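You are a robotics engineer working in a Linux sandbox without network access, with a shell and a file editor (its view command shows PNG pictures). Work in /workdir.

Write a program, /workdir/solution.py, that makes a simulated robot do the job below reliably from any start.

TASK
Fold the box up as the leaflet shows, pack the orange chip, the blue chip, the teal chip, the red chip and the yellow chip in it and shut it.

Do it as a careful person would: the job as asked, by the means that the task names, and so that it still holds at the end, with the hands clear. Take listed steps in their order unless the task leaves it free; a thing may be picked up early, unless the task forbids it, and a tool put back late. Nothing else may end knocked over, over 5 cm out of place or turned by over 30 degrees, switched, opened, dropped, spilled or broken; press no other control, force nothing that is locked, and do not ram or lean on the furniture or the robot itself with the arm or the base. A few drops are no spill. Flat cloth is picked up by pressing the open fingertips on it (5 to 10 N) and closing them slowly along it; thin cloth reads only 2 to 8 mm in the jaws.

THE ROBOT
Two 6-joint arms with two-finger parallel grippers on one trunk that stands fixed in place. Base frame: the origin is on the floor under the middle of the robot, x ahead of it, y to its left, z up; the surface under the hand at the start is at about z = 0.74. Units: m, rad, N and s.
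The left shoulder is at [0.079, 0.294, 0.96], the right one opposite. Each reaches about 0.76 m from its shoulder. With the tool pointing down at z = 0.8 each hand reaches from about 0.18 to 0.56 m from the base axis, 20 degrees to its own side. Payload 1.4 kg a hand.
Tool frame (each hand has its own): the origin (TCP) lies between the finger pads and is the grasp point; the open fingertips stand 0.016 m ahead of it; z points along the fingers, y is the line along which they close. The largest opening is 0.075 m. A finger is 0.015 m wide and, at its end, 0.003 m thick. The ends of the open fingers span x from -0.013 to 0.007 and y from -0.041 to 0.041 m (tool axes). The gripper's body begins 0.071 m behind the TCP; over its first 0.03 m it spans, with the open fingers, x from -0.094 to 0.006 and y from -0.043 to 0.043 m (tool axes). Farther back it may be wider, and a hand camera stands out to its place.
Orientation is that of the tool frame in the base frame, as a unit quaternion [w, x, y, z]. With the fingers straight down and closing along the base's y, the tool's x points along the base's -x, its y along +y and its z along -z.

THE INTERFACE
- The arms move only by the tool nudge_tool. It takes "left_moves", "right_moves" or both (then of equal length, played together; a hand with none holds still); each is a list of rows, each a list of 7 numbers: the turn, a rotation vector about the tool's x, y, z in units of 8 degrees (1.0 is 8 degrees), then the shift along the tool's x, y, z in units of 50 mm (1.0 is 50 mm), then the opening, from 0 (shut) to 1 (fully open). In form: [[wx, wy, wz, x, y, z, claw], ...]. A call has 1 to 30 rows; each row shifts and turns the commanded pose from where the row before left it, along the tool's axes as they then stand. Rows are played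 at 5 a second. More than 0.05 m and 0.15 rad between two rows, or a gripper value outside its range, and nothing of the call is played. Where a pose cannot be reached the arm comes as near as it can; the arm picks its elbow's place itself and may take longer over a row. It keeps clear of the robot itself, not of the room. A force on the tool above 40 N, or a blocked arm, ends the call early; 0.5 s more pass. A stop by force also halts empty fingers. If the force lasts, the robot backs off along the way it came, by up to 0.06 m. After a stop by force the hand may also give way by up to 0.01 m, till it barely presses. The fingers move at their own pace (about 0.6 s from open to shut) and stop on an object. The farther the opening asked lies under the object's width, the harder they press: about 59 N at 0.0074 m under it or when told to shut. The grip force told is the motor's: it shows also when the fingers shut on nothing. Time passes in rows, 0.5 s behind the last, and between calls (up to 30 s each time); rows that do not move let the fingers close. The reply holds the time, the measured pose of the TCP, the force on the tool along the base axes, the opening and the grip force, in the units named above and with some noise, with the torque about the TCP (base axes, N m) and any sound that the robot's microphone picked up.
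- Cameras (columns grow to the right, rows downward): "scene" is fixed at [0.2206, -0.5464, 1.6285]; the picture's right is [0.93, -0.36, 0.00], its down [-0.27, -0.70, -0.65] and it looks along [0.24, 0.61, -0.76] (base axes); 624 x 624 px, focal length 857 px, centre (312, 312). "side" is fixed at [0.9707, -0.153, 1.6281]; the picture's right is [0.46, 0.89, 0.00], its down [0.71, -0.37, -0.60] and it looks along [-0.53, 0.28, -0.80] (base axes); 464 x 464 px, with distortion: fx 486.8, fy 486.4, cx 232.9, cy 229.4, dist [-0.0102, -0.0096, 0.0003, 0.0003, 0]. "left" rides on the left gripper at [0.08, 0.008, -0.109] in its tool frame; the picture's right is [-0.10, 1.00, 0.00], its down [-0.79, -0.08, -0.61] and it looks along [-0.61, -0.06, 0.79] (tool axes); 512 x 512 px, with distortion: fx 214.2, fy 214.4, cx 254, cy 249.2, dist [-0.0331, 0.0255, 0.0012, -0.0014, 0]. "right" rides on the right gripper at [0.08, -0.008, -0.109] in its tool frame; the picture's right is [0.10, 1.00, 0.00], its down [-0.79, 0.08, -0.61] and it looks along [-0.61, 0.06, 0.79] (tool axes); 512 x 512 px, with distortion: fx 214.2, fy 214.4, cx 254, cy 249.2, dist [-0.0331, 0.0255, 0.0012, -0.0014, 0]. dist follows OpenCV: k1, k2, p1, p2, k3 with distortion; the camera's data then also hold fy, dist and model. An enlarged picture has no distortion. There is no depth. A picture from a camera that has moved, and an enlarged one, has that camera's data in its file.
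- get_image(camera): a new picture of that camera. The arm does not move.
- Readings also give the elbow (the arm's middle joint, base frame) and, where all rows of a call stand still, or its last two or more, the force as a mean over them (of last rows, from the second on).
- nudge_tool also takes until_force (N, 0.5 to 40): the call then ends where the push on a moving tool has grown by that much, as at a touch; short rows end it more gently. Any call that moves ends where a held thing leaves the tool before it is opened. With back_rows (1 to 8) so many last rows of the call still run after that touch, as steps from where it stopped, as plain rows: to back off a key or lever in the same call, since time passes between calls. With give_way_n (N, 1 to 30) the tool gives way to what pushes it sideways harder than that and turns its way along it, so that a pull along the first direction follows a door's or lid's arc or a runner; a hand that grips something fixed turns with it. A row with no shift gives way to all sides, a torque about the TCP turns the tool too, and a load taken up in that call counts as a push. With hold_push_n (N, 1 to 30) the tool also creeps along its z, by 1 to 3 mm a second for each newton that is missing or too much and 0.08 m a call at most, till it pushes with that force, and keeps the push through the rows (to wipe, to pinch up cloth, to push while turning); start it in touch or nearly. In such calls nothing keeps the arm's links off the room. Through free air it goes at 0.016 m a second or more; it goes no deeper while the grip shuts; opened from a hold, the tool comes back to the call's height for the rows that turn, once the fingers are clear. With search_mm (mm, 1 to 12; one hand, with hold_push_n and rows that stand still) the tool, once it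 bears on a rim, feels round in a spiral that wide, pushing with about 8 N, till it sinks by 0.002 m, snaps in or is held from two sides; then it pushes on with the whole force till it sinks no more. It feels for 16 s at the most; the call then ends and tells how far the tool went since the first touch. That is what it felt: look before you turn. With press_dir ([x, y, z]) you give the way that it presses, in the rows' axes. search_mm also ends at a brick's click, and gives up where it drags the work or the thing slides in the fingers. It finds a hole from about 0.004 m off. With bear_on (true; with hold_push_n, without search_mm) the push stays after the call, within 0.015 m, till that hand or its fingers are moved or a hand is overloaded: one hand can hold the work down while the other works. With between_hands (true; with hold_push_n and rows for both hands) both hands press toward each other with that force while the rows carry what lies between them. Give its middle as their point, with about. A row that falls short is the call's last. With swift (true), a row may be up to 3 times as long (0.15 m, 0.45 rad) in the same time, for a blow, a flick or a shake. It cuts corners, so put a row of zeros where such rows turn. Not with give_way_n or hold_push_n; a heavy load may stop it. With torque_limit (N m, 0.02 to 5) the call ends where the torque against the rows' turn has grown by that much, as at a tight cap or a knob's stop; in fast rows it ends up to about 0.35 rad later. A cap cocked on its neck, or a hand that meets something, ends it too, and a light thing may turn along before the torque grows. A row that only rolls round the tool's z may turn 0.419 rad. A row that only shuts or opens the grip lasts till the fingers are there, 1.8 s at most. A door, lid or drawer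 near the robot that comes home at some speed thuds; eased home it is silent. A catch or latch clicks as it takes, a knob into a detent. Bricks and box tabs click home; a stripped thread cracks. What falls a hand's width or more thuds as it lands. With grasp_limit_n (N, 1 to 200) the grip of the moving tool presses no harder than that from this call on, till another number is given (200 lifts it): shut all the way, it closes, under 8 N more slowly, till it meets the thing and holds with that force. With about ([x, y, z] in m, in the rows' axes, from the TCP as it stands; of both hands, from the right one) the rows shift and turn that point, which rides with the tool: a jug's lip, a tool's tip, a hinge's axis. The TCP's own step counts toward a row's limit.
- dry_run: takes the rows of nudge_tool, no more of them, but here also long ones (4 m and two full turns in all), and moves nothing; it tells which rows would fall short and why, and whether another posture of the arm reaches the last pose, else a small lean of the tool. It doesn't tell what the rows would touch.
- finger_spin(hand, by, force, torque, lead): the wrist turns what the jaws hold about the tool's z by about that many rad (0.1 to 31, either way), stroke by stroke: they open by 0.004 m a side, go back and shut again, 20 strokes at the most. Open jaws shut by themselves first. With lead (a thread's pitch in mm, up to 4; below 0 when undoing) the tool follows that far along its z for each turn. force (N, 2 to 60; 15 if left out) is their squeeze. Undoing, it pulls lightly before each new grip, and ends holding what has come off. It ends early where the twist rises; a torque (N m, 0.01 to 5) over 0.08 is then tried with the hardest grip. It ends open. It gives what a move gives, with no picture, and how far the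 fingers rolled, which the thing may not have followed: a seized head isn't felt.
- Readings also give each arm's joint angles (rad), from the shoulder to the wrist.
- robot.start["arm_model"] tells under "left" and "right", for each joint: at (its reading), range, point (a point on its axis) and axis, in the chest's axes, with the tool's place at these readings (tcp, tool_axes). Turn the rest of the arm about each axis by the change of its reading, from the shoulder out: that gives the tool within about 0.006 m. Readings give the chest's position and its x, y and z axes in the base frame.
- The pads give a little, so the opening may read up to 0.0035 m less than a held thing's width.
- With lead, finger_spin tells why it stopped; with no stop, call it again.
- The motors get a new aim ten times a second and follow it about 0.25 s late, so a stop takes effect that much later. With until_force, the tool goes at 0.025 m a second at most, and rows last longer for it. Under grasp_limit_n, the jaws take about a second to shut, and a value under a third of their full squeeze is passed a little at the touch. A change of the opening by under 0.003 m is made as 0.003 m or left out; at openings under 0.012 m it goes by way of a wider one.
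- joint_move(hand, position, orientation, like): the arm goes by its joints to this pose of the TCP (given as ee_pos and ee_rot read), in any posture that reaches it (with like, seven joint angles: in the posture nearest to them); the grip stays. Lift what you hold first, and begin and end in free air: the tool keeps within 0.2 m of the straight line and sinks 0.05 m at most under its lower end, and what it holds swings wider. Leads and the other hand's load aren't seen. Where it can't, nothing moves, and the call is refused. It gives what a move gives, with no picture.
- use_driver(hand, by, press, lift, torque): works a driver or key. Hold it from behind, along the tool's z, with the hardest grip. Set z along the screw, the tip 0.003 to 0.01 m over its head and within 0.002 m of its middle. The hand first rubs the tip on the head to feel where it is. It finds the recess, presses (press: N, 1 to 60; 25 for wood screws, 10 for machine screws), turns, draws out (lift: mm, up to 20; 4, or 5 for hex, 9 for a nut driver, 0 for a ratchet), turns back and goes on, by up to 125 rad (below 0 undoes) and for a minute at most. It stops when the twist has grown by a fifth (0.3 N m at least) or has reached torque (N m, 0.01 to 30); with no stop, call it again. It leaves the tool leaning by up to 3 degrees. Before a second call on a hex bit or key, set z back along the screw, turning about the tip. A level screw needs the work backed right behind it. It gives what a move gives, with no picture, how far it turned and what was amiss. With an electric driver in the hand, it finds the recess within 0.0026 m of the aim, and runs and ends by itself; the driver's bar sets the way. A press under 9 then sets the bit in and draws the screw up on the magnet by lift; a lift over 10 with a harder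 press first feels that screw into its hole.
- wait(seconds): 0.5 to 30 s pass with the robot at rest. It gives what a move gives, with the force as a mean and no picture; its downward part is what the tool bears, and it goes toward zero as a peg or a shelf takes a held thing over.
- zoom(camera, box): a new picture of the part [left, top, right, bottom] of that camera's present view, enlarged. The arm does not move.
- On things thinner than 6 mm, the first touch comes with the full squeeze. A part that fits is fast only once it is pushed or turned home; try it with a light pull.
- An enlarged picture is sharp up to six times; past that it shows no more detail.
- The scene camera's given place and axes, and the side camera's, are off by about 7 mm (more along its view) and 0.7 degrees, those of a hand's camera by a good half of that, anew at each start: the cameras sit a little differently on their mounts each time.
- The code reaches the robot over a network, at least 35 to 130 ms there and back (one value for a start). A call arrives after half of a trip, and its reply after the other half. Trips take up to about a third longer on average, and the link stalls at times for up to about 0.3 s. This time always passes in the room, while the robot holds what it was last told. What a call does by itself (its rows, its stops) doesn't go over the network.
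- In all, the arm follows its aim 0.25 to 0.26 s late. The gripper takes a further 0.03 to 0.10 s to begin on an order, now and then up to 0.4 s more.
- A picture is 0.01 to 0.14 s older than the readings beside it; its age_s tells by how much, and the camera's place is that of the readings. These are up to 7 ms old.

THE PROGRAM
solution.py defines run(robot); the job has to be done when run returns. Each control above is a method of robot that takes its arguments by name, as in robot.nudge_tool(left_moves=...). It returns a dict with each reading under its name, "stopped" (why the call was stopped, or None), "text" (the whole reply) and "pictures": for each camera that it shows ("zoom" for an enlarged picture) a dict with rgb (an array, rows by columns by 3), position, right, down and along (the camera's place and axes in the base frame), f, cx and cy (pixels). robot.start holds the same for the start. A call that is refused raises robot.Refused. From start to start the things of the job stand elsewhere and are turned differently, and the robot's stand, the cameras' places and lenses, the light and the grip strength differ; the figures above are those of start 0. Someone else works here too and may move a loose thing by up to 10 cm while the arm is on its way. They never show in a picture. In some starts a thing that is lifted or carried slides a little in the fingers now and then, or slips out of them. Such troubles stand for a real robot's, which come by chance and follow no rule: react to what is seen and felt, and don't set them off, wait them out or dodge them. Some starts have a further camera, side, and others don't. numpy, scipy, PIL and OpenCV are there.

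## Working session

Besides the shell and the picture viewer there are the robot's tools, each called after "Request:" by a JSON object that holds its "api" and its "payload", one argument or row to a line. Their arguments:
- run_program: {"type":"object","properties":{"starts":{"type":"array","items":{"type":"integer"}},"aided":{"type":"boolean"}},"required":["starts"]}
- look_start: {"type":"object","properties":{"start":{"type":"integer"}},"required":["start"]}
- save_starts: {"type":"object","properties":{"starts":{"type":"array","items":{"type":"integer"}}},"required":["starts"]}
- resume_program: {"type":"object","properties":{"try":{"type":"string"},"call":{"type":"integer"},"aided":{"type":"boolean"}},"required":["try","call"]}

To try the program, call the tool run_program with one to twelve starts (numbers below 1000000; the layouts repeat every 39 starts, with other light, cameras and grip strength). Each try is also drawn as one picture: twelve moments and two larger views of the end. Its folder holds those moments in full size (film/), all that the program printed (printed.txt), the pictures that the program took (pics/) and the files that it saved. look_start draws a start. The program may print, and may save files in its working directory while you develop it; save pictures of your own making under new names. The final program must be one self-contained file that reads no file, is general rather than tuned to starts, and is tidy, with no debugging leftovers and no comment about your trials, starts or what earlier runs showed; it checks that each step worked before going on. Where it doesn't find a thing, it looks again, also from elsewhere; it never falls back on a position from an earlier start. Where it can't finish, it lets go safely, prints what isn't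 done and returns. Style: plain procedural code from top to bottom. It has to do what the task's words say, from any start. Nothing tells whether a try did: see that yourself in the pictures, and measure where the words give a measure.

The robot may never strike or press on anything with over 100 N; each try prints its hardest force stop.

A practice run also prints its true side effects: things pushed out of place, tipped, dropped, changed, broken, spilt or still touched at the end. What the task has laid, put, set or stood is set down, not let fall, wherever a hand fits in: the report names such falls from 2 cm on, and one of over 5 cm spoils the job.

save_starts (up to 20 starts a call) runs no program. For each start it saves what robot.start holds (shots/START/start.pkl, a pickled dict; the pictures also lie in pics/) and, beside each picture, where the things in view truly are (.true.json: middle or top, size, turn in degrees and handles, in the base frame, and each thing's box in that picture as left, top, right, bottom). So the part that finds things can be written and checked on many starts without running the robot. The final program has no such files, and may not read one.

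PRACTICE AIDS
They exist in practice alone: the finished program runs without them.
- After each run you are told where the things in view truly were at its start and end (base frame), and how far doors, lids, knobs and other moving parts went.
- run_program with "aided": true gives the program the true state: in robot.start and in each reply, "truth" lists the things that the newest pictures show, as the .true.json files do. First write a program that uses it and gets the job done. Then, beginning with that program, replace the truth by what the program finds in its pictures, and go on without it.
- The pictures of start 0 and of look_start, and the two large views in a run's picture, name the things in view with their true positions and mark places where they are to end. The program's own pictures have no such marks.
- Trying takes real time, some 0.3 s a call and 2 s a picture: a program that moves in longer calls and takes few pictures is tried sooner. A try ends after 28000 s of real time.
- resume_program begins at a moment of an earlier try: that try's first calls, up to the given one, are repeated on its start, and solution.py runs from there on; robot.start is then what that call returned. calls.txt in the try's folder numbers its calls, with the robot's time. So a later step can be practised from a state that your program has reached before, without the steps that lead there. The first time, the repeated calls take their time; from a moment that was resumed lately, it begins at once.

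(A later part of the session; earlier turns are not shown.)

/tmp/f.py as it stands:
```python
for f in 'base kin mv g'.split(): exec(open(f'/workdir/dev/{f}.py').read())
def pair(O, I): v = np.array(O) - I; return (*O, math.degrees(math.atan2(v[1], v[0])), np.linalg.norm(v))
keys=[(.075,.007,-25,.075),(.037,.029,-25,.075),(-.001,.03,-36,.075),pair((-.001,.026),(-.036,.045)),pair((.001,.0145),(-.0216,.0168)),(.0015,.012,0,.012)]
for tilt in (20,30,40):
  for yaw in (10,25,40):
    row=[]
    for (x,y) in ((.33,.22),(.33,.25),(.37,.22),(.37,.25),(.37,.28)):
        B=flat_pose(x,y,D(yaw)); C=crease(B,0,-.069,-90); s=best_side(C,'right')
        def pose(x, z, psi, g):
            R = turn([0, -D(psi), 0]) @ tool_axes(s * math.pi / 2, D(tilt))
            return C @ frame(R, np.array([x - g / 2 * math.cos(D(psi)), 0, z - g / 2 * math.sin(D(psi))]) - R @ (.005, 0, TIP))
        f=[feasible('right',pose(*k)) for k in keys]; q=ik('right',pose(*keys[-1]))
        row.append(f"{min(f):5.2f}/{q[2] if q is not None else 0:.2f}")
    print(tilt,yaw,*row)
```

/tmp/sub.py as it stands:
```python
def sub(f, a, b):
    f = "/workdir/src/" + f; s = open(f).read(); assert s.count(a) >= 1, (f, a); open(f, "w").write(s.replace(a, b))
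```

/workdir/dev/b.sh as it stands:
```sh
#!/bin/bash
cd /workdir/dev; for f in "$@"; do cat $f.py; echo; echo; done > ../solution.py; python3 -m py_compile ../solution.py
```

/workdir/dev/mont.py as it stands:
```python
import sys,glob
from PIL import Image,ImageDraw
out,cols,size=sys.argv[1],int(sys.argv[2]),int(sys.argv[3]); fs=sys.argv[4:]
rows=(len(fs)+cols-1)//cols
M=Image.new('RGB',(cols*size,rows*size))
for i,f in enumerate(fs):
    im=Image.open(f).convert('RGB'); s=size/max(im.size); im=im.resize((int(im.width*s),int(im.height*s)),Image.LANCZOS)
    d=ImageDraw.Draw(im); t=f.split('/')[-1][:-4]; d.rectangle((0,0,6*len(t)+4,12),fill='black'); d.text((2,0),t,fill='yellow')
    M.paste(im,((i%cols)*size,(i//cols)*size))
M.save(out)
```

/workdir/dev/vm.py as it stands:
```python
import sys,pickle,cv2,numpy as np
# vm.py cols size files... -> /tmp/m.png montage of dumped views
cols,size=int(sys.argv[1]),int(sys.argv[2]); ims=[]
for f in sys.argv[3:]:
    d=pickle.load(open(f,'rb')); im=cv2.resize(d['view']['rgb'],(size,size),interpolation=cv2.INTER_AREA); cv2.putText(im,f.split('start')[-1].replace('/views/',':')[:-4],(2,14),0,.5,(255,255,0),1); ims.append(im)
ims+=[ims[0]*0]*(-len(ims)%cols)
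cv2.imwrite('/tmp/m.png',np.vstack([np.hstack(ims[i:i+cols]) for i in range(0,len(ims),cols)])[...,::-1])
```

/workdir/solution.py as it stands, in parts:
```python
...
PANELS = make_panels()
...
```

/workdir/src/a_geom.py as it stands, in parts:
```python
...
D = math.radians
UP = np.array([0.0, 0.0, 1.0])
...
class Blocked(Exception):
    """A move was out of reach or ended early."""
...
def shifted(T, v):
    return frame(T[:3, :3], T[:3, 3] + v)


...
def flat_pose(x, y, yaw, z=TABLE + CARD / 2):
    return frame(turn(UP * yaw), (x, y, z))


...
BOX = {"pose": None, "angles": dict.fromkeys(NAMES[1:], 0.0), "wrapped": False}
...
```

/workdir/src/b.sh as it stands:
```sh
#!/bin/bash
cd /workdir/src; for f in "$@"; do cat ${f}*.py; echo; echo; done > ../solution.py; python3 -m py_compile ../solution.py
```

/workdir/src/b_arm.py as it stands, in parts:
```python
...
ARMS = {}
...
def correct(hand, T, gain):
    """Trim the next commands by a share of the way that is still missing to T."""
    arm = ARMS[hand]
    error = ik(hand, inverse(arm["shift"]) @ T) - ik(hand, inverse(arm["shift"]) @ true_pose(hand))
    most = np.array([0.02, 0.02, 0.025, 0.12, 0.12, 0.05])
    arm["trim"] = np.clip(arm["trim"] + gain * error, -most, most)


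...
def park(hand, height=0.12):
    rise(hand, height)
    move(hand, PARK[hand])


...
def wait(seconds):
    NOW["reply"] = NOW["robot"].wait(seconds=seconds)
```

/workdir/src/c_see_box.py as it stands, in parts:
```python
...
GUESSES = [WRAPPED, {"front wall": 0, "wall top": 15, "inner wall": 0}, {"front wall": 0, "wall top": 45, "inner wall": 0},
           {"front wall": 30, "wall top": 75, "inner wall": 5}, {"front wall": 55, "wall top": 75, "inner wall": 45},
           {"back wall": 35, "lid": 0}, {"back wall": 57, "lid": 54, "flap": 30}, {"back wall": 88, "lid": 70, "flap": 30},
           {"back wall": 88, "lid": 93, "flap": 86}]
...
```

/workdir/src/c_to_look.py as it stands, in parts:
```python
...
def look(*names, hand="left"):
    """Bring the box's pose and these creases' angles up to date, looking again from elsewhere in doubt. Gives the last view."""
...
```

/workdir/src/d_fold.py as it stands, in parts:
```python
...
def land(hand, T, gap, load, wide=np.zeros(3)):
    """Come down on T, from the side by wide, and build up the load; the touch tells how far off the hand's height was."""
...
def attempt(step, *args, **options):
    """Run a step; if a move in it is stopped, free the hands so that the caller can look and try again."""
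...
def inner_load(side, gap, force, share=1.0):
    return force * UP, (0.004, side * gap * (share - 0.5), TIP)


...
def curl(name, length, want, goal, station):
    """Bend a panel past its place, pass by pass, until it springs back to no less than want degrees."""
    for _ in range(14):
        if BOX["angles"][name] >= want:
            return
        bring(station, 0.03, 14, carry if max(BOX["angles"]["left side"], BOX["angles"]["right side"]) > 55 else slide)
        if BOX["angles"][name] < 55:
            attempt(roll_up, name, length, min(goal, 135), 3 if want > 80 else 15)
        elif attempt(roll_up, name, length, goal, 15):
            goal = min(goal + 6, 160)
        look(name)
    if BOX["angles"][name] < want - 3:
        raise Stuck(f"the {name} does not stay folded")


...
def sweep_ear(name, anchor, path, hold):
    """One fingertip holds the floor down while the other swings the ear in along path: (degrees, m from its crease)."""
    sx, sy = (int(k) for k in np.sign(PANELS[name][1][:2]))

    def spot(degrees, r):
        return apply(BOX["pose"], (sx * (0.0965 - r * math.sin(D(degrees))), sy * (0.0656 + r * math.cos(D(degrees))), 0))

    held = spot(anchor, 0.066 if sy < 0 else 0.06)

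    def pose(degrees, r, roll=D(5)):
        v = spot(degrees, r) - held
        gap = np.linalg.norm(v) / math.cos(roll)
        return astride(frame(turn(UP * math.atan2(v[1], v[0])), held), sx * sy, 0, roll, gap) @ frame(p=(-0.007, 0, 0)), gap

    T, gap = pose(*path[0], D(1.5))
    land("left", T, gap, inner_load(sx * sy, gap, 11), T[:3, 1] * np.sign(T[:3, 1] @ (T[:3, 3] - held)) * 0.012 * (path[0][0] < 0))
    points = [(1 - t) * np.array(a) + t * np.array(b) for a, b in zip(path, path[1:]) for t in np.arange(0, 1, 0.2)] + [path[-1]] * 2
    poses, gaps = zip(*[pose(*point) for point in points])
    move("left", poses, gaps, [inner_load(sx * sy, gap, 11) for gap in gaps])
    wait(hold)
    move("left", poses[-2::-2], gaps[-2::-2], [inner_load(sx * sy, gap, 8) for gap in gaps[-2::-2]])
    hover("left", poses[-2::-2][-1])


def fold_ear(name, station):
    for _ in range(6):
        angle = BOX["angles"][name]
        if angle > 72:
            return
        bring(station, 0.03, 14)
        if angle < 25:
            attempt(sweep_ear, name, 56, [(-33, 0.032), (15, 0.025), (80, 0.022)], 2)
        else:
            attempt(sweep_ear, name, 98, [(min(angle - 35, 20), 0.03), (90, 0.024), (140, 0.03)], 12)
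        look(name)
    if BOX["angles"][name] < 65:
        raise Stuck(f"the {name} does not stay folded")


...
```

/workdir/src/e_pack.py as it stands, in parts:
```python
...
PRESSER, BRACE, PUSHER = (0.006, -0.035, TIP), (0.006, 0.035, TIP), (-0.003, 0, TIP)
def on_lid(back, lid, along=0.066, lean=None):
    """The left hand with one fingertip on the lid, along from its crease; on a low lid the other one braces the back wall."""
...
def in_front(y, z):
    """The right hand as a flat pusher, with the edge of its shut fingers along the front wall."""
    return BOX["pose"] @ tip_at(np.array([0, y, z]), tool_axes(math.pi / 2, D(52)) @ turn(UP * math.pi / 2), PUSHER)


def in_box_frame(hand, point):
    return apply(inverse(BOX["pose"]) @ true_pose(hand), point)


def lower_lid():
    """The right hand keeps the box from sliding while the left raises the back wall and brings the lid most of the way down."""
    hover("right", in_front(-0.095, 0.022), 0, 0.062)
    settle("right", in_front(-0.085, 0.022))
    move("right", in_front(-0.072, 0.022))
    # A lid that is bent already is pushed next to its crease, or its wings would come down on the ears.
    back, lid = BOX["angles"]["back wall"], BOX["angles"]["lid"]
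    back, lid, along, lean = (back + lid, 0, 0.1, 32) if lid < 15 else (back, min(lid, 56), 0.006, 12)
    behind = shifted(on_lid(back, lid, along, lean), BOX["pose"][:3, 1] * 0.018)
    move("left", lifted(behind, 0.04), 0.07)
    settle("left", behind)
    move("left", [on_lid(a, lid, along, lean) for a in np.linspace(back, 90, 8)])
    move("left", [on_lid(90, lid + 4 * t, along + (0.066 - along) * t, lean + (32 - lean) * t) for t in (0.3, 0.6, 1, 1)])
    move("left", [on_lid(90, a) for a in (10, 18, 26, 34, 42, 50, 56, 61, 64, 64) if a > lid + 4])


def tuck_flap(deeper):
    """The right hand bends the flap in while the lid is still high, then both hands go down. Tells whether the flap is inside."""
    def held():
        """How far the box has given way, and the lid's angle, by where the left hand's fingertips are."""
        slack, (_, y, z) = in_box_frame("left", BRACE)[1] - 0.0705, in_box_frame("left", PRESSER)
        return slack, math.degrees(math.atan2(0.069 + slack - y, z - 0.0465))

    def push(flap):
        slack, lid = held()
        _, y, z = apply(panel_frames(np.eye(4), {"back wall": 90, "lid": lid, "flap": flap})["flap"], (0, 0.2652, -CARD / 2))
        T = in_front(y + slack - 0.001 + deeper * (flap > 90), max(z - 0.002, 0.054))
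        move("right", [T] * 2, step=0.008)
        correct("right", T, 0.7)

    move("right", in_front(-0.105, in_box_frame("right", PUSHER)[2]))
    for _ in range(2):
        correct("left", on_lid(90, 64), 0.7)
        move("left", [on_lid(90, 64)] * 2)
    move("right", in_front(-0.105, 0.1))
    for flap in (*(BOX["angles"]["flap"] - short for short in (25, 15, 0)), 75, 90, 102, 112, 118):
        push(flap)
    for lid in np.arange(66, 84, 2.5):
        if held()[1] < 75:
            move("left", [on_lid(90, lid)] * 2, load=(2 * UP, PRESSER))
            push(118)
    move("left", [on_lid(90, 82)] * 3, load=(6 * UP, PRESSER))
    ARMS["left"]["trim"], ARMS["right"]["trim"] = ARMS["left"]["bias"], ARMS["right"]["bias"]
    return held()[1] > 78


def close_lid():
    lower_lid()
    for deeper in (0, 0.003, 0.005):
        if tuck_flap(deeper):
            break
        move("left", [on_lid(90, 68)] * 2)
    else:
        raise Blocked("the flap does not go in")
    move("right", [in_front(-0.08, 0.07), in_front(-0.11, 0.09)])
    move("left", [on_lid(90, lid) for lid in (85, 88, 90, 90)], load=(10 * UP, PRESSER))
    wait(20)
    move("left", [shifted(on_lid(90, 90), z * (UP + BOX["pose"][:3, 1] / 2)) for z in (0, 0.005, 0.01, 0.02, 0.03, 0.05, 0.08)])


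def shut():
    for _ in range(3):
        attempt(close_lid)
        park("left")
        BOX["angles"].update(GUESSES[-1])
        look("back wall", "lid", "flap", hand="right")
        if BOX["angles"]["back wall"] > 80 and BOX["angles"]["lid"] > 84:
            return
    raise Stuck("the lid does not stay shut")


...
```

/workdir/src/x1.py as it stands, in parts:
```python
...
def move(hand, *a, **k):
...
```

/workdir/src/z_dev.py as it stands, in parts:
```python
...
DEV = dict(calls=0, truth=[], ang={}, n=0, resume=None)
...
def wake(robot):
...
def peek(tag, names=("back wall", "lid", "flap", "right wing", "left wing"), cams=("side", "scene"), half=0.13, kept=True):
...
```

```bash
cd /workdir/src; python3 - <<'E'
exec(open('/tmp/sub.py').read())
sub('e_pack.py','''for flap in (*(BOX["angles"]["flap"] - short for short in (25, 15, 0)), 75, 90, 102, 112, 118):''','''for flap in (30, 45, 60, 75, 90, 102, 112, 118):''')
s=open('e_pack.py').read()
a=s.index("def close_lid():"); b=s.index("def shut():")
s=s[:a]+'''def close_lid():
    try:
        lower_lid()
        if not any(tuck_flap(deeper) for deeper in (0, 0.003, 0.005)):
            raise Blocked("the flap does not go in")
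    finally:
        # The right hand may stand under the flap, so it backs out before it rises.
        move("right", in_front(-0.115, in_box_frame("right", PUSHER)[2] + 0.015))
    move("left", [on_lid(90, lid) for lid in (85, 88, 90, 90)], load=(10 * UP, PRESSER))
    wait(20)
    move("left", [shifted(on_lid(90, 90), z * (UP + BOX["pose"][:3, 1] / 2)) for z in (0, 0.005, 0.01, 0.02, 0.03, 0.05, 0.08)])


'''+s[b:]
open('e_pack.py','w').write(s)
sub('e_pack.py','''    move("right", in_front(-0.105, in_box_frame("right", PUSHER)[2]))
    for _ in range(2):
        correct("left", on_lid(90, 64), 0.7)
        move("left", [on_lid(90, 64)] * 2)
''','''    move("left", [on_lid(90, 64)] * 2)
    move("right", in_front(-0.105, in_box_frame("right", PUSHER)[2] + 0.005))
    for _ in range(2):
        correct("left", on_lid(90, 64), 0.7)
        move("left", [on_lid(90, 64)] * 2)
''')
sub('e_pack.py',"(10, 18, 26, 34, 42, 50, 56, 61, 64, 64)","(10, 18, 26, 34, 42, 50, 56, 61, 64)")
E
cat > x2.py <<'E'
def run(robot):
    wake(robot); DEV["step"] = DEV["resume"]; DEV["peek"] = 0
    g = globals(); real = tuck_flap
    def fail(deeper):
        move("left", [on_lid(90, 74)] * 3); wait(3); raise Blocked("test")
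    g["tuck_flap"] = fail
    attempt(close_lid); g["tuck_flap"] = real
    park("left"); BOX["angles"].update(GUESSES[-1]); look("back wall", "lid", "flap", hand="right")
    DEV.update(peek=1, t=20)
    BOX["pose"] = BOX["pose"] @ flat_pose(0.003, -0.004, D(3), 0); ARMS["right"]["level"] += 0.003
    attempt(close_lid); peek("end")
E
./b.sh a_ b_ c_ d_ e_ z_ x1 x2
cat > ../dev/p.sh <<'E'
#!/bin/bash
cd /workdir/runs/$(ls /workdir/runs | tail -1); python3 - <<'P'
import re
t=open("log.txt").read().replace("\n          presser"," |")
t=re.sub(r" ([lr]) \[[^]]*\] \[[^]]*\]","",t); t=re.sub(r"\.\d?","",t); t=re.sub(r"(?m)^#.*\n","",t); print(re.sub(r" +"," ",t)[:3500])
P
E
```

```text
(no output)
```

Request:
{"api": "resume_program", "payload": {
  "try": "099_start50",
  "call": 883,
  "aided": true
}}

```text
start 50: the program ran to its end; ended at 1846 s after 78 calls; force stops 0; side effects: none; picture: runs/107_start50/film.png
truly, at the start (base frame, m): box middle [0.516, 0.326, 0.741], turned -19.0 degrees; orange chip middle [0.418, 0.0, 0.757], turned -73.0 degrees; box inside top [0.517, 0.328, 0.743], turned -19.0 degrees; blue chip middle [0.483, -0.076, 0.757], turned -78.0 degrees; teal chip middle [0.503, 0.022, 0.757], turned -76.0 degrees; red chip middle [0.568, -0.055, 0.757], turned -72.0 degrees; yellow chip middle [0.589, 0.043, 0.757], turned -79.0 degrees; box left front ear middle [0.373, 0.277, 0.741], turned to -0.0 degrees (shut 90.0, open 0.0); box left side middle [0.404, 0.366, 0.741], turned to 0.0 degrees (shut 90.0, open 0.0); box front wall middle [0.486, 0.24, 0.741], turned to -0.0 degrees (shut 90.0, open 0.0); box wall top middle [0.477, 0.215, 0.741], turned to -0.0 degrees (shut 90.0, open 0.0); box inner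 wall middle [0.469, 0.191, 0.741], turned to 0.0 degrees (shut 90.0, open 0.0); box left back ear middle [0.434, 0.452, 0.741], turned to 0.0 degrees (shut 90.0, open 0.0); box back wall middle [0.547, 0.413, 0.741], turned to -0.0 degrees (shut 90.0, open 0.0); box left lid wing middle [0.474, 0.533, 0.741], turned to 0.0 degrees (shut 90.0, open 0.0); box right front ear middle [0.597, 0.198, 0.741], turned to -0.0 degrees (shut 90.0, open 0.0)
truly, at the end (base frame, m): box middle [0.372, 0.191, 0.741], turned -26.0 degrees; orange chip middle [0.333, 0.249, 0.751], turned -28.0 degrees; box inside top [0.372, 0.193, 0.743], turned -26.0 degrees; blue chip middle [0.44, 0.199, 0.751], turned -24.0 degrees; teal chip middle [0.387, 0.224, 0.751], turned -26.0 degrees; red chip middle [0.334, 0.189, 0.751], turned -26.0 degrees; yellow chip middle [0.393, 0.16, 0.751], turned -26.0 degrees; box wall top middle [0.343, 0.132, 0.787], turned to 84.8 degrees (shut 90.0, open 0.0); box front wall middle [0.341, 0.129, 0.764], turned to 89.4 degrees (shut 90.0, open 0.0); box inner wall middle [0.344, 0.135, 0.765], turned to 94.2 degrees (shut 90.0, open 0.0); box lid flap middle [0.346, 0.139, 0.763], turned to 84.4 degrees (shut 90.0, open 0.0); box back wall middle [0.402, 0.254, 0.764], turned to 87.3 degrees (shut 90.0, open 0.0); box left front ear middle [0.282, 0.161, 0.764], turned to 89.6 degrees (shut 90.0, open 0.0); box lid middle [0.375, 0.198, 0.784], turned to 95.2 degrees (shut 90.0, open 0.0); box left back ear middle [0.336, 0.282, 0.764], turned to 89.4 degrees (shut 90.0, open 0.0); box right back ear middle [0.464, 0.22, 0.764], turned to 89.4 degrees (shut 90.0, open 0.0)
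truly, parts that move: box left front ear turns from 90 (shut) to 0 (open) degrees: -0 at the start, -0 to 89.6 on the way, 89.6 at the end; box left side turns from 90 (shut) to 0 (open) degrees: 0 at the start, 0 to 89 on the way, 88.9 at the end; box front wall turns from 90 (shut) to 0 (open) degrees: -0 at the start, -0 to 89.4 on the way, 89.4 at the end; box wall top turns from 90 (shut) to 0 (open) degrees: -0 at the start, -0 to 84.8 on the way, 84.8 at the end; box inner wall turns from 90 (shut) to 0 (open) degrees: 0 at the start, 0 to 94.4 on the way, 94.2 at the end; box left back ear turns from 90 (shut) to 0 (open) degrees: 0 at the start, 0 to 92.7 on the way, 89.4 at the end; box back wall turns from 90 (shut) to 0 (open) degrees: -0 at the start, -0 to 90.6 on the way, 87.3 at the end; box left lid wing turns from 90 (shut) to 0 (open) degrees: 0 at the start, 0 to 88.7 on the way, 88.2 at the end
```

```bash
/workdir/dev/p.sh
```

```text
resume dt 09999999999990905
 BLOCKED close_lid test [1465, 1465]
L 903 close_lid(bw54? l54/43 f30/60)
 l13 bw=90 ll=64 ff=59 box [371 190] -26 | [12 73] [70 34] [-71 23]
 t21 bw=90 ll=64 ff=59 box [371 189] -26 | [12 73] [70 33] [-67 105]
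 t21 bw=90 ll=64 ff=59 box [371 189] -26 | [12 73] [70 33] [-69 92]
 t21 bw=90 ll=64 ff=60 box [371 189] -26 | [12 73] [69 33] [-70 85]
 t21 bw=90 ll=64 ff=72 box [371 189] -26 | [12 73] [70 33] [-67 79]
 t21 bw=88 ll=66 ff=83 box [371 189] -26 | [13 73] [70 33] [-61 75]
 t21 bw=87 ll=68 ff=92 box [371 189] -26 | [13 73] [71 33] [-55 76 ]
 t21 bw=84 ll=71 ff=101 box [371 189] -26 | [15 73 ] [72 33] [-49 75]
 t21 bw=84 ll=71 ff=105 box [371 189] -26 | [15 73 ] [72 33] [-48 74]
 t24 bw=84 ll=73 ff=106 box [371 189] -26 | [13 71] [72 32] [-49 72]
 t25 bw=84 ll=73 ff=104 box [371 189] -26 | [13 70] [72 32] [-50 66]
 t24 bw=84 ll=75 ff=105 box [371 189] -26 | [11 68] [71 31] [-51 65]
 t25 bw=85 ll=75 ff=107 box [371 189] -26 | [12 67] [71 31] [-50 63]
 t24 bw=85 ll=77 ff=107 box [371 189] -26 | [11 66] [71 31] [-51 62]
 t25 bw=85 ll=78 ff=108 box [371 190] -26 | [10 65] [70 30] [-52 58]
 t24 bw=85 ll=79 ff=108 box [371 190] -26 | [ 8 63] [70 30] [-53 57]
 t25 bw=85 ll=80 ff=109 box [371 190] -26 | [ 8 62] [70 29] [-52 54]
 t24 bw=86 ll=81 ff=109 box [371 190] -26 | [ 7 61] [70 29] [-53 52]
 t25 bw=86 ll=81 ff=105 box [371 190] -26 | [ 7 60] [70 29] [-55 51 ]
 t26 bw=86 ll=90 ff=88 box [372 192] -26 | [ 6 51 ] [70 23 ] [-60 47]
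 end bw=87 ll=95 ff=84 rw=87? lw=88 box [372 191] -26 
```

```bash
cd /workdir
cd runs/099_start39; sed -n '/== fold_ears/,$p' log.txt | grep -av sync | cut -c1-250 | tail -22; ls views | tail -14 | tr '\n' ' '; python3 ../../dev/vm.py 3 480 $(ls views/*.pkl | awk -F/ '$2>="0330"' | head -6)
```

```text
# 299 [0.362 0.401] -44 rs=75 rbe=82 ls=83 | true lbe=-6 ls=85 lfe=-6 rs=74 rbe=83
L 312 e(lbe62)
# 312 [0.363 0.401] -44 rs=74 rbe=82 ls=84 lbe=62 | true lbe=64 ls=83 lfe=-6 rs=74 rbe=83
L 324 e(lbe84)
# 324 [0.362 0.403] -43 rs=74 rbe=82 ls=76 lbe=84 | true lbe=85 ls=76 lfe=-6 rs=74 rbe=82
L 334 carry()
# 334 [0.397 0.283] 22 rs=73 rbe=82 ls=75 lbe=85 | true lbe=85 ls=76 lfe=-6 rs=74 rbe=82
L 347 e(rfe54 err-4,0,-0)
# 347 [0.393 0.283] 22 rs=77 rfe=54 rbe=82 ls=77 lbe=85 | true lbe=85 ls=76 lfe=-6 rfe=52 rs=80 rbe=82
L 370 e(rfe-2/5 mv-18,48)***
# 370 [0.359 0.322] 2 rs=63 rfe=-2 rbe=94 ls=74 lbe=85 | true lbe=85 ls=75 fw=9 lfe=-8 rfe=5 rs=22 rbe=76
L 380 carry()
# 380 [0.404 0.283] 22 rs=49 rfe=-2 rbe=87 ls=74 lbe=85 | true lbe=85 ls=74 fw=10 lfe=-8 rfe=5 rs=25 rbe=76
L 394 e(rfe-2/3 err-4,-1,1)
# 394 [0.403 0.28 ] 23 rs=47 rfe=-2 rbe=92 ls=63 lbe=85 | true lbe=85 ls=74 fw=5 lfe=-8 rfe=3 rs=28 rbe=76
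L 413 e(rfe0)**
# 413 [0.407 0.28 ] 23 rs=38 rbe=78 ls=71 lbe=85 | true lbe=85 ls=74 fw=5 lfe=-8 rfe=3 rs=29 rbe=76
L 426 e(rfe2)
# 426 [0.406 0.278] 23 rs=29 rfe=2 rbe=76 ls=57 lbe=85 | true lbe=85 ls=74 fw=6 lfe=-8 rfe=3 rs=26 rbe=76
L 439 e(rfe4)
# 439 [0.407 0.279] 24 rs=29 rfe=4 rbe=78 ls=58 lbe=85 | true lbe=85 ls=74 fw=4 lfe=-8 rfe=2 rs=30 rbe=76
   ERR Stuck('the right front ear does not stay folded') [('fold_ears', 1487), ('fold_ear', 1218)]
0324.pkl 0334.pkl 0347.pkl 0361.pkl 0364.pkl 0367.pkl 0370.pkl 0380.pkl 0394.pkl 0407.pkl 0410.pkl 0413.pkl 0426.pkl 0439.pkl 
```

View /tmp/m.png

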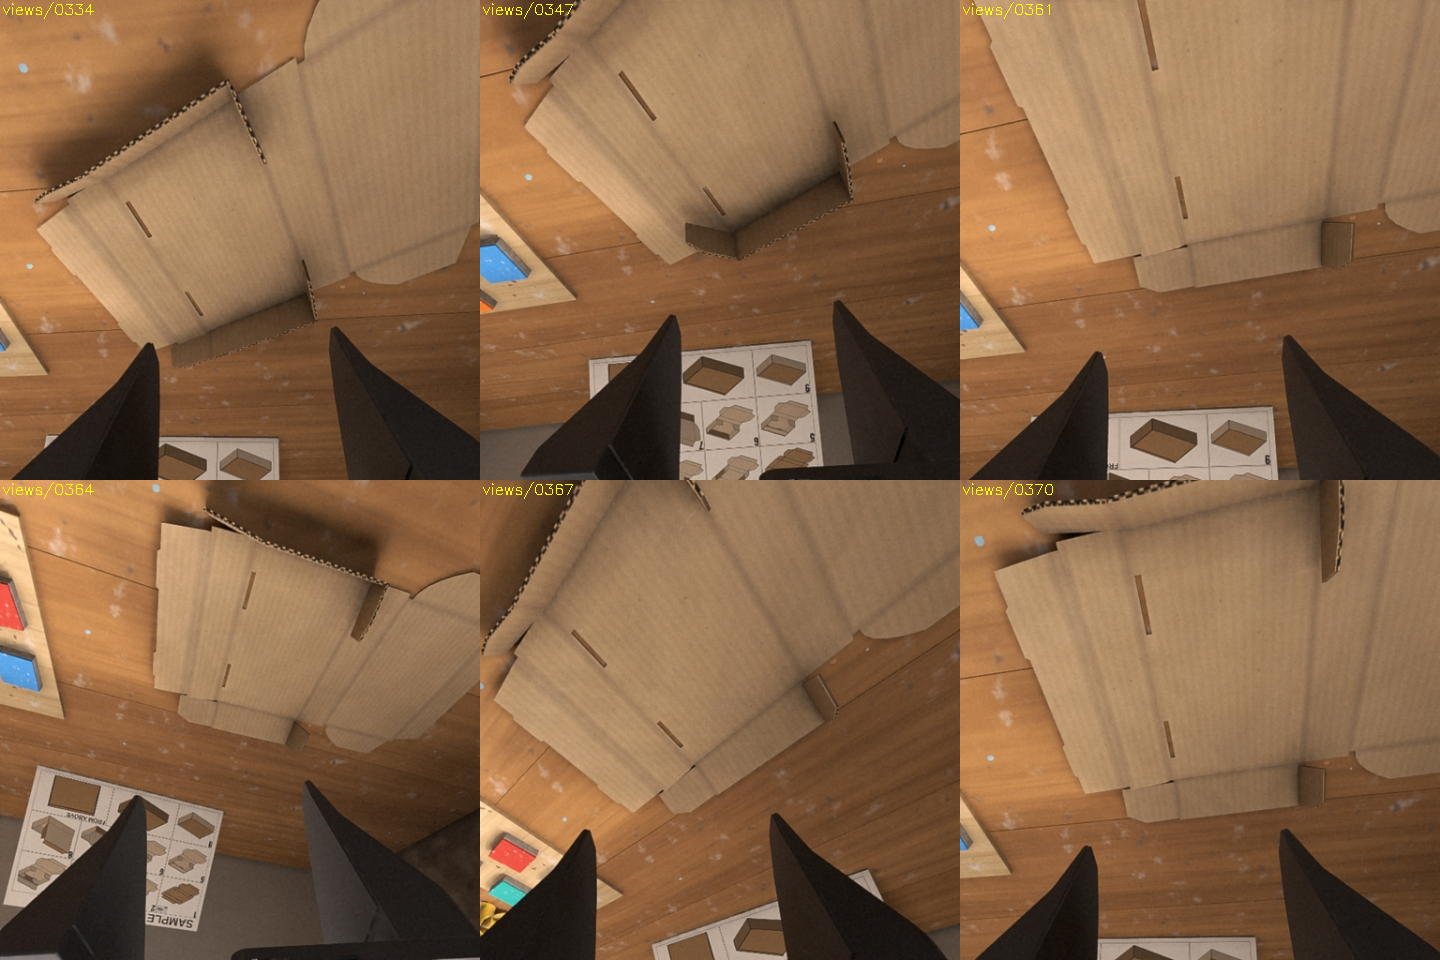

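```bash
cd /workdir/src; cat > x3.py <<'E'
_move = move
def move(hand, *a, **k):
    try: return _move(hand, *a, **k)
    finally:
        f = sys._getframe(1)
        peek(f.f_code.co_name[:5] + str(f.f_lineno - f.f_code.co_firstlineno), names=("right side", "right front ear", "front wall"), cams=("side", "scene"))
def run(robot):
    wake(robot); DEV["step"] = DEV["resume"]; angle = BOX["angles"]["right front ear"]; peek("start", names=("right side", "right front ear", "front wall"))
    attempt(sweep_ear, "right front ear", 98, [(min(angle - 35, 20), 0.03), (90, 0.024), (140, 0.03)], 12)
E
./b.sh a_ b_ c_ d_ e_ z_ x3; sed -n '346,361p' ../runs/099_start39/calls.txt | tr '\n' ';'
```

```text
346 631.8 s nudge_tool;347 631.8 s zoom;348 635.9 s nudge_tool;349 637.2 s nudge_tool;350 638.8 s nudge_tool;351 639.8 s nudge_tool;352 640.7 s nudge_tool;353 644.0 s nudge_tool;354 656.5 s wait;355 659.3 s nudge_tool;356 660.5 s nudge_tool;357 661.2 s nudge_tool;358 662.0 s nudge_tool;359 662.1 s dry_run;360 666.0 s nudge_tool;361 666.1 s zoom;
```

Request:
{"api": "resume_program", "payload": {
  "try": "099_start39",
  "call": 347,
  "aided": true
}}

```text
start 39: the program ran to its end; ended at 662 s after 30 calls; force stops 2, the hardest at 40 N; side effects: none; picture: runs/108_start39/film.png
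truly, at the start (base frame, m): box middle [0.349, 0.309, 0.741], turned 124.0 degrees; orange chip middle [0.522, -0.123, 0.757], turned 93.0 degrees; box inside top [0.348, 0.308, 0.743], turned 124.0 degrees; blue chip middle [0.479, -0.033, 0.757], turned 88.0 degrees; teal chip middle [0.434, -0.122, 0.757], turned 90.0 degrees; red chip middle [0.391, -0.032, 0.757], turned 94.0 degrees; yellow chip middle [0.346, -0.122, 0.757], turned 87.0 degrees; blue work shorts middle [0.349, -0.569, 0.773], its own corners (two of the hem, then the upper outer ends) [[0.303, -0.559, 0.741], [0.312, -0.688, 0.741], [0.417, -0.687, 0.746], [0.442, -0.539, 0.742]], the middle of its top edge [0.369, -0.645, 0.741], 18% lying open; box left back ear middle [0.34, 0.16, 0.741], turned to 0.0 degrees (shut 90.0, open 0.0); box left lid wing middle [0.26, 0.118, 0.741], turned to 0.0 degrees (shut 90.0, open 0.0); box back wall middle [0.273, 0.258, 0.741], turned to -0.0 degrees (shut 90.0, open 0.0); box lid middle [0.201, 0.21, 0.741], turned to -0.0 degrees (shut 90.0, open 0.0); box left side middle [0.416, 0.21, 0.741], turned to 0.0 degrees (shut 90.0, open 0.0); box lid flap middle [0.133, 0.164, 0.741], turned to -0.0 degrees (shut 90.0, open 0.0); box right lid wing middle [0.138, 0.299, 0.741], turned to 0.0 degrees (shut 90.0, open 0.0); yellow cloth middle [0.511, -0.259, 0.757], its own corners [[0.499, -0.277, 0.754], [0.387, -0.255, 0.749], [0.551, -0.199, 0.741], [0.627, -0.305, 0.741]], 28% lying open
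truly, at the end (base frame, m): box middle [0.353, 0.319, 0.742], turned 3.0 degrees; orange chip middle [0.522, -0.123, 0.757], turned 93.0 degrees; box inside top [0.353, 0.32, 0.743], turned 3.0 degrees; blue chip middle [0.479, -0.033, 0.757], turned 88.0 degrees; teal chip middle [0.434, -0.122, 0.757], turned 90.0 degrees; red chip middle [0.391, -0.032, 0.757], turned 94.0 degrees; yellow chip middle [0.346, -0.122, 0.757], turned 87.0 degrees; box right front ear middle [0.475, 0.231, 0.752], turned to 3.8 degrees (shut 90.0, open 0.0); box wall top middle [0.36, 0.202, 0.749], turned to 0.1 degrees (shut 90.0, open 0.0); box front wall middle [0.358, 0.227, 0.745], turned to 9.1 degrees (shut 90.0, open 0.0); box right side middle [0.47, 0.325, 0.751], turned to 24.2 degrees (shut 90.0, open 0.0); box inner wall middle [0.361, 0.177, 0.753], turned to 0.2 degrees (shut 90.0, open 0.0); box right back ear middle [0.456, 0.396, 0.774], turned to 77.2 degrees (shut 90.0, open 0.0); box left front ear middle [0.252, 0.219, 0.762], turned to -7.8 degrees (shut 90.0, open 0.0); box left side middle [0.251, 0.313, 0.764], turned to 74.9 degrees (shut 90.0, open 0.0); box back wall middle [0.348, 0.41, 0.742], turned to -0.2 degrees (shut 90.0, open 0.0)
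truly, parts that move: box left back ear turns from 90 (shut) to 0 (open) degrees: 0 at the start, -18.9 to 143.3 on the way, 85.3 at the end; box left lid wing turns from 90 (shut) to 0 (open) degrees: 0 at the start, 0 to 0.5 on the way, 0.5 at the end; box back wall turns from 90 (shut) to 0 (open) degrees: -0 at the start, -1.7 to 2.2 on the way, -0.2 at the end; box lid turns from 90 (shut) to 0 (open) degrees: -0 at the start, -0.3 to 0.3 on the way, 0 at the end; box left side turns from 90 (shut) to 0 (open) degrees: 0 at the start, 0 to 143.4 on the way, 74.9 at the end; box lid flap turns from 90 (shut) to 0 (open) degrees: -0 at the start, -0 to -0 on the way, 0 at the end; box right lid wing turns from 90 (shut) to 0 (open) degrees: 0 at the start, 0 to 0.3 on the way, 0.3 at the end; box front wall turns from 90 (shut) to 0 (open) degrees: -0 at the start, -0.1 to 47.9 on the way, 9.1 at the end
```

```bash
cd /workdir/runs/108_start39; sed -e 's/ r \[.*//' log.txt | tr -s ' '; python3 ../../dev/mont.py /tmp/m.png 5 300 s[0-9]*.png
```

```text
resume dt 0.0
 start rs=80.3 re=51.6 fw=-0.0 box [390. 282.] 22 l [ 19. -2. 227.] [ 2. 2. -2.]
 hover3 rs=80.3 re=51.6 fw=-0.0 box [390. 282.] 22 l [ 58. -76. 85.] [-0. 1. 1.]
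 settl4 rs=56.9 re=51.1 fw=36.4 box [404. 276.] 23 tilt37 l [ 75. -84. 23.] [ 3. -2. 7.]
 land6 rs=48.7 re=57.4 fw=47.9 box [411. 269.] 23 tilt49 l [ 76. -76. 10.] [ 6. -1. 14.]
 land11 rs=48.6 re=57.2 fw=47.7 box [411. 270.] 23 tilt49 l [ 78. -78. 10.] [ 7. -1. 12.]
 land11 rs=48.4 re=57.0 fw=47.7 box [411. 270.] 23 tilt48 l [ 78. -78. 7.] [ 8. -1. 9.]
 sweep18 rs=18.4 re=25.2 fw=22.0 box [353. 251.] 37 tilt23 l [112. -86. -2.] [ 6. -3. 5.]
 sweep20 rs=7.4 re=2.3 fw=3.3 box [354. 319.] 4 tilt3 l [109. -95. -5.] [2. 2. 2.]
 rise7 rs=23.3 re=4.1 fw=9.1 box [353. 319.] 3 l [105. -94. 70.] [ 1. 1. -9.]
 hover3 rs=24.1 re=3.8 fw=9.1 box [353. 319.] 3 l [100. -96. 71.] [-1. 1. -5.]
```

View /tmp/m.png

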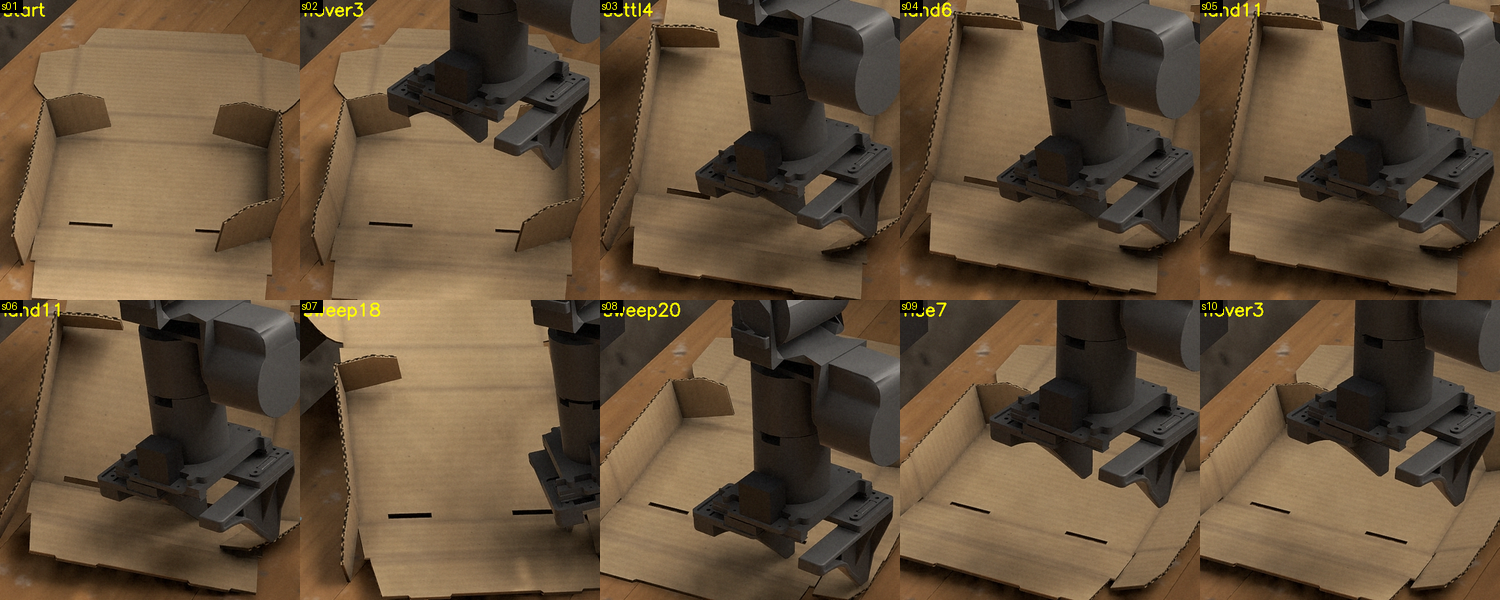

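```bash
cd /workdir/src; python3 - <<'E'
exec(open('/tmp/sub.py').read())
sub('d_fold.py','''    land("left", T, gap, inner_load(sx * sy, gap, 11), T[:3, 1] * np.sign(T[:3, 1] @ (T[:3, 3] - held)) * 0.012 * (path[0][0] < 0))
''','''    wide = min(0.009 + 0.04 * math.cos(D(BOX["angles"][PANELS[name][0]])), 0.019)
    land("left", T, gap, inner_load(sx * sy, gap, 11), T[:3, 1] * np.sign(T[:3, 1] @ (T[:3, 3] - held)) * wide)
''')
sub('d_fold.py','''    for _ in range(14):
        if BOX["angles"][name] >= want:''','''    for _ in range(20):
        if BOX["angles"][name] >= want:''')
sub('d_fold.py','''    for _ in range(6):
        angle = BOX["angles"][name]''','''    for _ in range(8):
        angle = BOX["angles"][name]''')
E
./b.sh a_ b_ c_ d_ e_ z_; cp ../solution.py ../old/solution_109.py
```

```text
(no output)
```

Request:
{"api": "run_program", "payload": {
  "starts": [62,43,44,45,47,48,51,52,54,55,56,78],
  "aided": true
}}

```text
start 62: the program ran to its end; ended at 1791 s after 997 calls; force stops 8, the hardest at 40 N; side effects: none; picture: runs/109_start62/film.png
truly, at the start (base frame, m): box middle [0.495, 0.35, 0.741], turned -95.0 degrees; orange chip middle [0.533, -0.023, 0.757], turned 70.0 degrees; box inside top [0.496, 0.35, 0.743], turned -95.0 degrees; blue chip middle [0.527, 0.077, 0.757], turned 65.0 degrees; teal chip middle [0.452, 0.011, 0.757], turned 67.0 degrees; red chip middle [0.446, 0.111, 0.757], turned 71.0 degrees; yellow chip middle [0.371, 0.044, 0.757], turned 64.0 degrees; box right front ear middle [0.39, 0.24, 0.741], turned to -0.0 degrees (shut 90.0, open 0.0); box inner wall middle [0.352, 0.363, 0.741], turned to 0.0 degrees (shut 90.0, open 0.0); box wall top middle [0.377, 0.36, 0.741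], turned to -0.0 degrees (shut 90.0, open 0.0); box front wall middle [0.403, 0.358, 0.741], turned to -0.0 degrees (shut 90.0, open 0.0); chip board middle [0.469, 0.052, 0.744], turned 67.0 degrees; box right side middle [0.484, 0.231, 0.741], turned to 0.0 degrees (shut 90.0, open 0.0); box right back ear middle [0.575, 0.223, 0.741], turned to 0.0 degrees (shut 90.0, open 0.0); box left front ear middle [0.411, 0.477, 0.741], turned to -0.0 degrees (shut 90.0, open 0.0); box back wall middle [0.586, 0.342, 0.741], turned to -0.0 degrees (shut 90.0, open 0.0)
truly, at the end (base frame, m): box middle [0.356, 0.339, 0.741], turned 44.0 degrees; orange chip middle [0.533, -0.023, 0.757], turned 70.0 degrees; box inside top [0.355, 0.34, 0.743], turned 44.0 degrees; blue chip middle [0.527, 0.077, 0.757], turned 65.0 degrees; teal chip middle [0.452, 0.011, 0.757], turned 67.0 degrees; red chip middle [0.446, 0.111, 0.757], turned 71.0 degrees; yellow chip middle [0.371, 0.044, 0.757], turned 64.0 degrees; box right back ear middle [0.364, 0.443, 0.77], turned to 81.5 degrees (shut 90.0, open 0.0); box right lid wing middle [0.309, 0.545, 0.742], turned to 0.2 degrees (shut 90.0, open 0.0); box lid middle [0.233, 0.467, 0.742], turned to -0.1 degrees (shut 90.0, open 0.0); box right side middle [0.43, 0.41, 0.763], turned to 75.1 degrees (shut 90.0, open 0.0); box back wall middle [0.293, 0.405, 0.742], turned to 0.0 degrees (shut 90.0, open 0.0); box lid flap middle [0.176, 0.526, 0.741], turned to -0.0 degrees (shut 90.0, open 0.0); box left back ear middle [0.252, 0.334, 0.77], turned to 82.7 degrees (shut 90.0, open 0.0); box right front ear middle [0.457, 0.342, 0.771], turned to 87.0 degrees (shut 90.0, open 0.0); box left lid wing middle [0.152, 0.394, 0.742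], turned to 0.1 degrees (shut 90.0, open 0.0)
truly, parts that move: box right front ear turns from 90 (shut) to 0 (open) degrees: -0 at the start, -13.4 to 138.8 on the way, 87 at the end; box inner wall turns from 90 (shut) to 0 (open) degrees: 0 at the start, -1.1 to 113.6 on the way, 87.4 at the end; box wall top turns from 90 (shut) to 0 (open) degrees: -0 at the start, -0 to 119 on the way, 89.8 at the end; box front wall turns from 90 (shut) to 0 (open) degrees: -0 at the start, -0.3 to 90.8 on the way, 14.1 at the end; box right side turns from 90 (shut) to 0 (open) degrees: 0 at the start, 0 to 140.8 on the way, 75.1 at the end; box right back ear turns from 90 (shut) to 0 (open) degrees: 0 at the start, -13.4 to 138.8 on the way, 81.5 at the end; box left front ear turns from 90 (shut) to 0 (open) degrees: -0 at the start, -10 to 139.1 on the way, 87 at the end; box back wall turns from 90 (shut) to 0 (open) degrees: -0 at the start, -0.6 to 4.9 on the way, 0 at the end
Stopped: the front wall does not stay wrapped. Not done: fold the front wall, crease the wings and the flap, raise the back wall, put the box ready, pack the orange chip, pack the blue chip, pack the teal chip, pack the red chip, pack the yellow chip, shut the lid.

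start 43: the program ran to its end; ended at 1882 s after 981 calls; force stops 6, the hardest at 52 N; side effects: none; picture: runs/109_start43/film.png
truly, at the start (base frame, m): box middle [0.483, 0.149, 0.741], turned -13.0 degrees; orange chip middle [0.401, -0.157, 0.757], turned -88.0 degrees; box inside top [0.483, 0.15, 0.743], turned -13.0 degrees; blue chip middle [0.443, -0.248, 0.757], turned -93.0 degrees; teal chip middle [0.489, -0.159, 0.757], turned -91.0 degrees; red chip middle [0.531, -0.25, 0.757], turned -87.0 degrees; yellow chip middle [0.577, -0.161, 0.757], turned -94.0 degrees; box left front ear middle [0.346, 0.082, 0.741], turned to -0.0 degrees (shut 90.0, open 0.0); box left side middle [0.366, 0.174, 0.741], turned to 0.0 degrees (shut 90.0, open 0.0); chip board middle [0.488, -0.204, 0.744], turned -91.0 degrees; box inner wall middle [0.452, 0.009, 0.741], turned to 0.0 degrees (shut 90.0, open 0.0); box wall top middle [0.457, 0.034, 0.741], turned to -0.0 degrees (shut 90.0, open 0.0); box front wall middle [0.463, 0.059, 0.741], turned to -0.0 degrees (shut 90.0, open 0.0); box left back ear middle [0.386, 0.263, 0.741], turned to 0.0 degrees (shut 90.0, open 0.0); yellow cloth middle [0.611, -0.359, 0.757], its own corners [[0.599, -0.377, 0.754], [0.487, -0.355, 0.749], [0.651, -0.299, 0.741], [0.726, -0.405, 0.741]], 28% lying open; box back wall middle [0.503, 0.238, 0.741], turned to -0.0 degrees (shut 90.0, open 0.0)
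truly, at the end (base frame, m): box middle [0.368, 0.188, 0.741], turned -25.0 degrees; orange chip middle [0.33, 0.245, 0.751], turned -25.0 degrees; box inside top [0.369, 0.19, 0.743], turned -25.0 degrees; blue chip middle [0.439, 0.198, 0.751], turned -24.0 degrees; teal chip middle [0.386, 0.221, 0.751], turned -25.0 degrees; red chip middle [0.334, 0.185, 0.751], turned -26.0 degrees; yellow chip middle [0.394, 0.158, 0.751], turned -25.0 degrees; chip board middle [0.488, -0.204, 0.744], turned -91.0 degrees; box left back ear middle [0.331, 0.278, 0.764], turned to 89.4 degrees (shut 90.0, open 0.0); yellow cloth middle [0.611, -0.359, 0.757], its own corners [[0.599, -0.377, 0.754], [0.487, -0.355, 0.749], [0.651, -0.299, 0.741], [0.726, -0.405, 0.741]], 28% lying open; box back wall middle [0.398, 0.252, 0.764], turned to 87.3 degrees (shut 90.0, open 0.0); box left lid wing middle [0.286, 0.232, 0.767], turned to 88.5 degrees (shut 90.0, open 0.0); box left side middle [0.28, 0.229, 0.764], turned to 89.7 degrees (shut 90.0, open 0.0); box lid middle [0.371, 0.195, 0.784], turned to 95.2 degrees (shut 90.0, open 0.0); box right back ear middle [0.46, 0.218, 0.764], turned to 89.4 degrees (shut 90.0, open 0.0); box left front ear middle [0.279, 0.157, 0.764], turned to 89.6 degrees (shut 90.0, open 0.0)
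truly, parts that move: box left front ear turns from 90 (shut) to 0 (open) degrees: -0 at the start, -9 to 138.8 on the way, 89.6 at the end; box left side turns from 90 (shut) to 0 (open) degrees: 0 at the start, 0 to 138.7 on the way, 89.7 at the end; box inner wall turns from 90 (shut) to 0 (open) degrees: 0 at the start, -1.2 to 110.4 on the way, 96 at the end; box wall top turns from 90 (shut) to 0 (open) degrees: -0 at the start, -0 to 126.3 on the way, 83 at the end; box front wall turns from 90 (shut) to 0 (open) degrees: -0 at the start, -0.1 to 90.6 on the way, 89.4 at the end; box left back ear turns from 90 (shut) to 0 (open) degrees: 0 at the start, -8.9 to 143.9 on the way, 89.4 at the end; box back wall turns from 90 (shut) to 0 (open) degrees: -0 at the start, -0.3 to 90.5 on the way, 87.3 at the end; box left lid wing turns from 90 (shut) to 0 (open) degrees: 0 at the start, 0 to 148.6 on the way, 88.5 at the end
The box is folded, packed and shut.

start 44: the program ran to its end; ended at 1790 s after 928 calls; force stops 1, the hardest at 40 N; side effects: none; picture: runs/109_start44/film.png
truly, at the start (base frame, m): box middle [0.452, 0.184, 0.741], turned 2.0 degrees; orange chip middle [0.324, -0.088, 0.757], turned -94.0 degrees; box inside top [0.452, 0.186, 0.743], turned 2.0 degrees; blue chip middle [0.356, -0.183, 0.757], turned -99.0 degrees; teal chip middle [0.412, -0.1, 0.757], turned -97.0 degrees; red chip middle [0.444, -0.195, 0.757], turned -93.0 degrees; yellow chip middle [0.499, -0.111, 0.757], turned -100.0 degrees; box left front ear middle [0.336, 0.087, 0.741], turned to -0.0 degrees (shut 90.0, open 0.0); box left side middle [0.333, 0.181, 0.741], turned to 0.0 degrees (shut 90.0, open 0.0); box front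 wall middle [0.455, 0.093, 0.741], turned to -0.0 degrees (shut 90.0, open 0.0); box wall top middle [0.455, 0.067, 0.741], turned to -0.0 degrees (shut 90.0, open 0.0); box left back ear middle [0.33, 0.272, 0.741], turned to 0.0 degrees (shut 90.0, open 0.0); box inner wall middle [0.456, 0.041, 0.741], turned to 0.0 degrees (shut 90.0, open 0.0); blue work shorts middle [0.349, -0.619, 0.773], its own corners (two of the hem, then the upper outer ends) [[0.303, -0.609, 0.741], [0.312, -0.738, 0.741], [0.416, -0.737, 0.746], [0.442, -0.589, 0.742]], the middle of its top edge [0.369, -0.695, 0.741], 18% lying open; box back wall middle [0.449, 0.276, 0.741], turned to -0.0 degrees (shut 90.0, open 0.0); box left lid wing middle [0.338, 0.362, 0.741], turned to 0.0 degrees (shut 90.0, open 0.0)
truly, at the end (base frame, m): box middle [0.367, 0.19, 0.741], turned -28.0 degrees; orange chip middle [0.33, 0.246, 0.751], turned -116.0 degrees; box inside top [0.368, 0.191, 0.743], turned -28.0 degrees; blue chip middle [0.436, 0.195, 0.751], turned -26.0 degrees; teal chip middle [0.382, 0.219, 0.751], turned -118.0 degrees; red chip middle [0.329, 0.19, 0.751], turned -28.0 degrees; yellow chip middle [0.39, 0.156, 0.751], turned -28.0 degrees; yellow cloth middle [0.511, -0.309, 0.757], its own corners [[0.499, -0.327, 0.754], [0.387, -0.305, 0.749], [0.551, -0.249, 0.741], [0.626, -0.355, 0.741]], 28% lying open; chip board middle [0.406, -0.144, 0.744], turned -97.0 degrees; box left back ear middle [0.334, 0.281, 0.764], turned to 89.5 degrees (shut 90.0, open 0.0); box back wall middle [0.399, 0.252, 0.764], turned to 87.4 degrees (shut 90.0, open 0.0); box left lid wing middle [0.287, 0.237, 0.766], turned to 87.6 degrees (shut 90.0, open 0.0); box left side middle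 [0.281, 0.235, 0.764], turned to 89.7 degrees (shut 90.0, open 0.0); box lid middle [0.37, 0.196, 0.783], turned to 95.5 degrees (shut 90.0, open 0.0); blue work shorts middle [0.349, -0.619, 0.773], its own corners (two of the hem, then the upper outer ends) [[0.303, -0.609, 0.741], [0.312, -0.738, 0.741], [0.416, -0.737, 0.746], [0.442, -0.589, 0.742]], the middle of its top edge [0.369, -0.695, 0.741], 18% lying open; box right back ear middle [0.46, 0.215, 0.764], turned to 89.4 degrees (shut 90.0, open 0.0)
truly, parts that move: box left front ear turns from 90 (shut) to 0 (open) degrees: -0 at the start, -2.2 to 137.7 on the way, 89.6 at the end; box left side turns from 90 (shut) to 0 (open) degrees: 0 at the start, 0 to 135.4 on the way, 89.7 at the end; box front wall turns from 90 (shut) to 0 (open) degrees: -0 at the start, -0.2 to 90.7 on the way, 89.5 at the end; box wall top turns from 90 (shut) to 0 (open) degrees: -0 at the start, -0.1 to 114 on the way, 79.5 at the end; box left back ear turns from 90 (shut) to 0 (open) degrees: 0 at the start, -2.1 to 142.8 on the way, 89.5 at the end; box inner wall turns from 90 (shut) to 0 (open) degrees: 0 at the start, -1.3 to 109.6 on the way, 99.4 at the end; box back wall turns from 90 (shut) to 0 (open) degrees: -0 at the start, -0.4 to 90.6 on the way, 87.4 at the end; box left lid wing turns from 90 (shut) to 0 (open) degrees: 0 at the start, 0 to 142.7 on the way, 87.6 at the end
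The box is folded, packed and shut.

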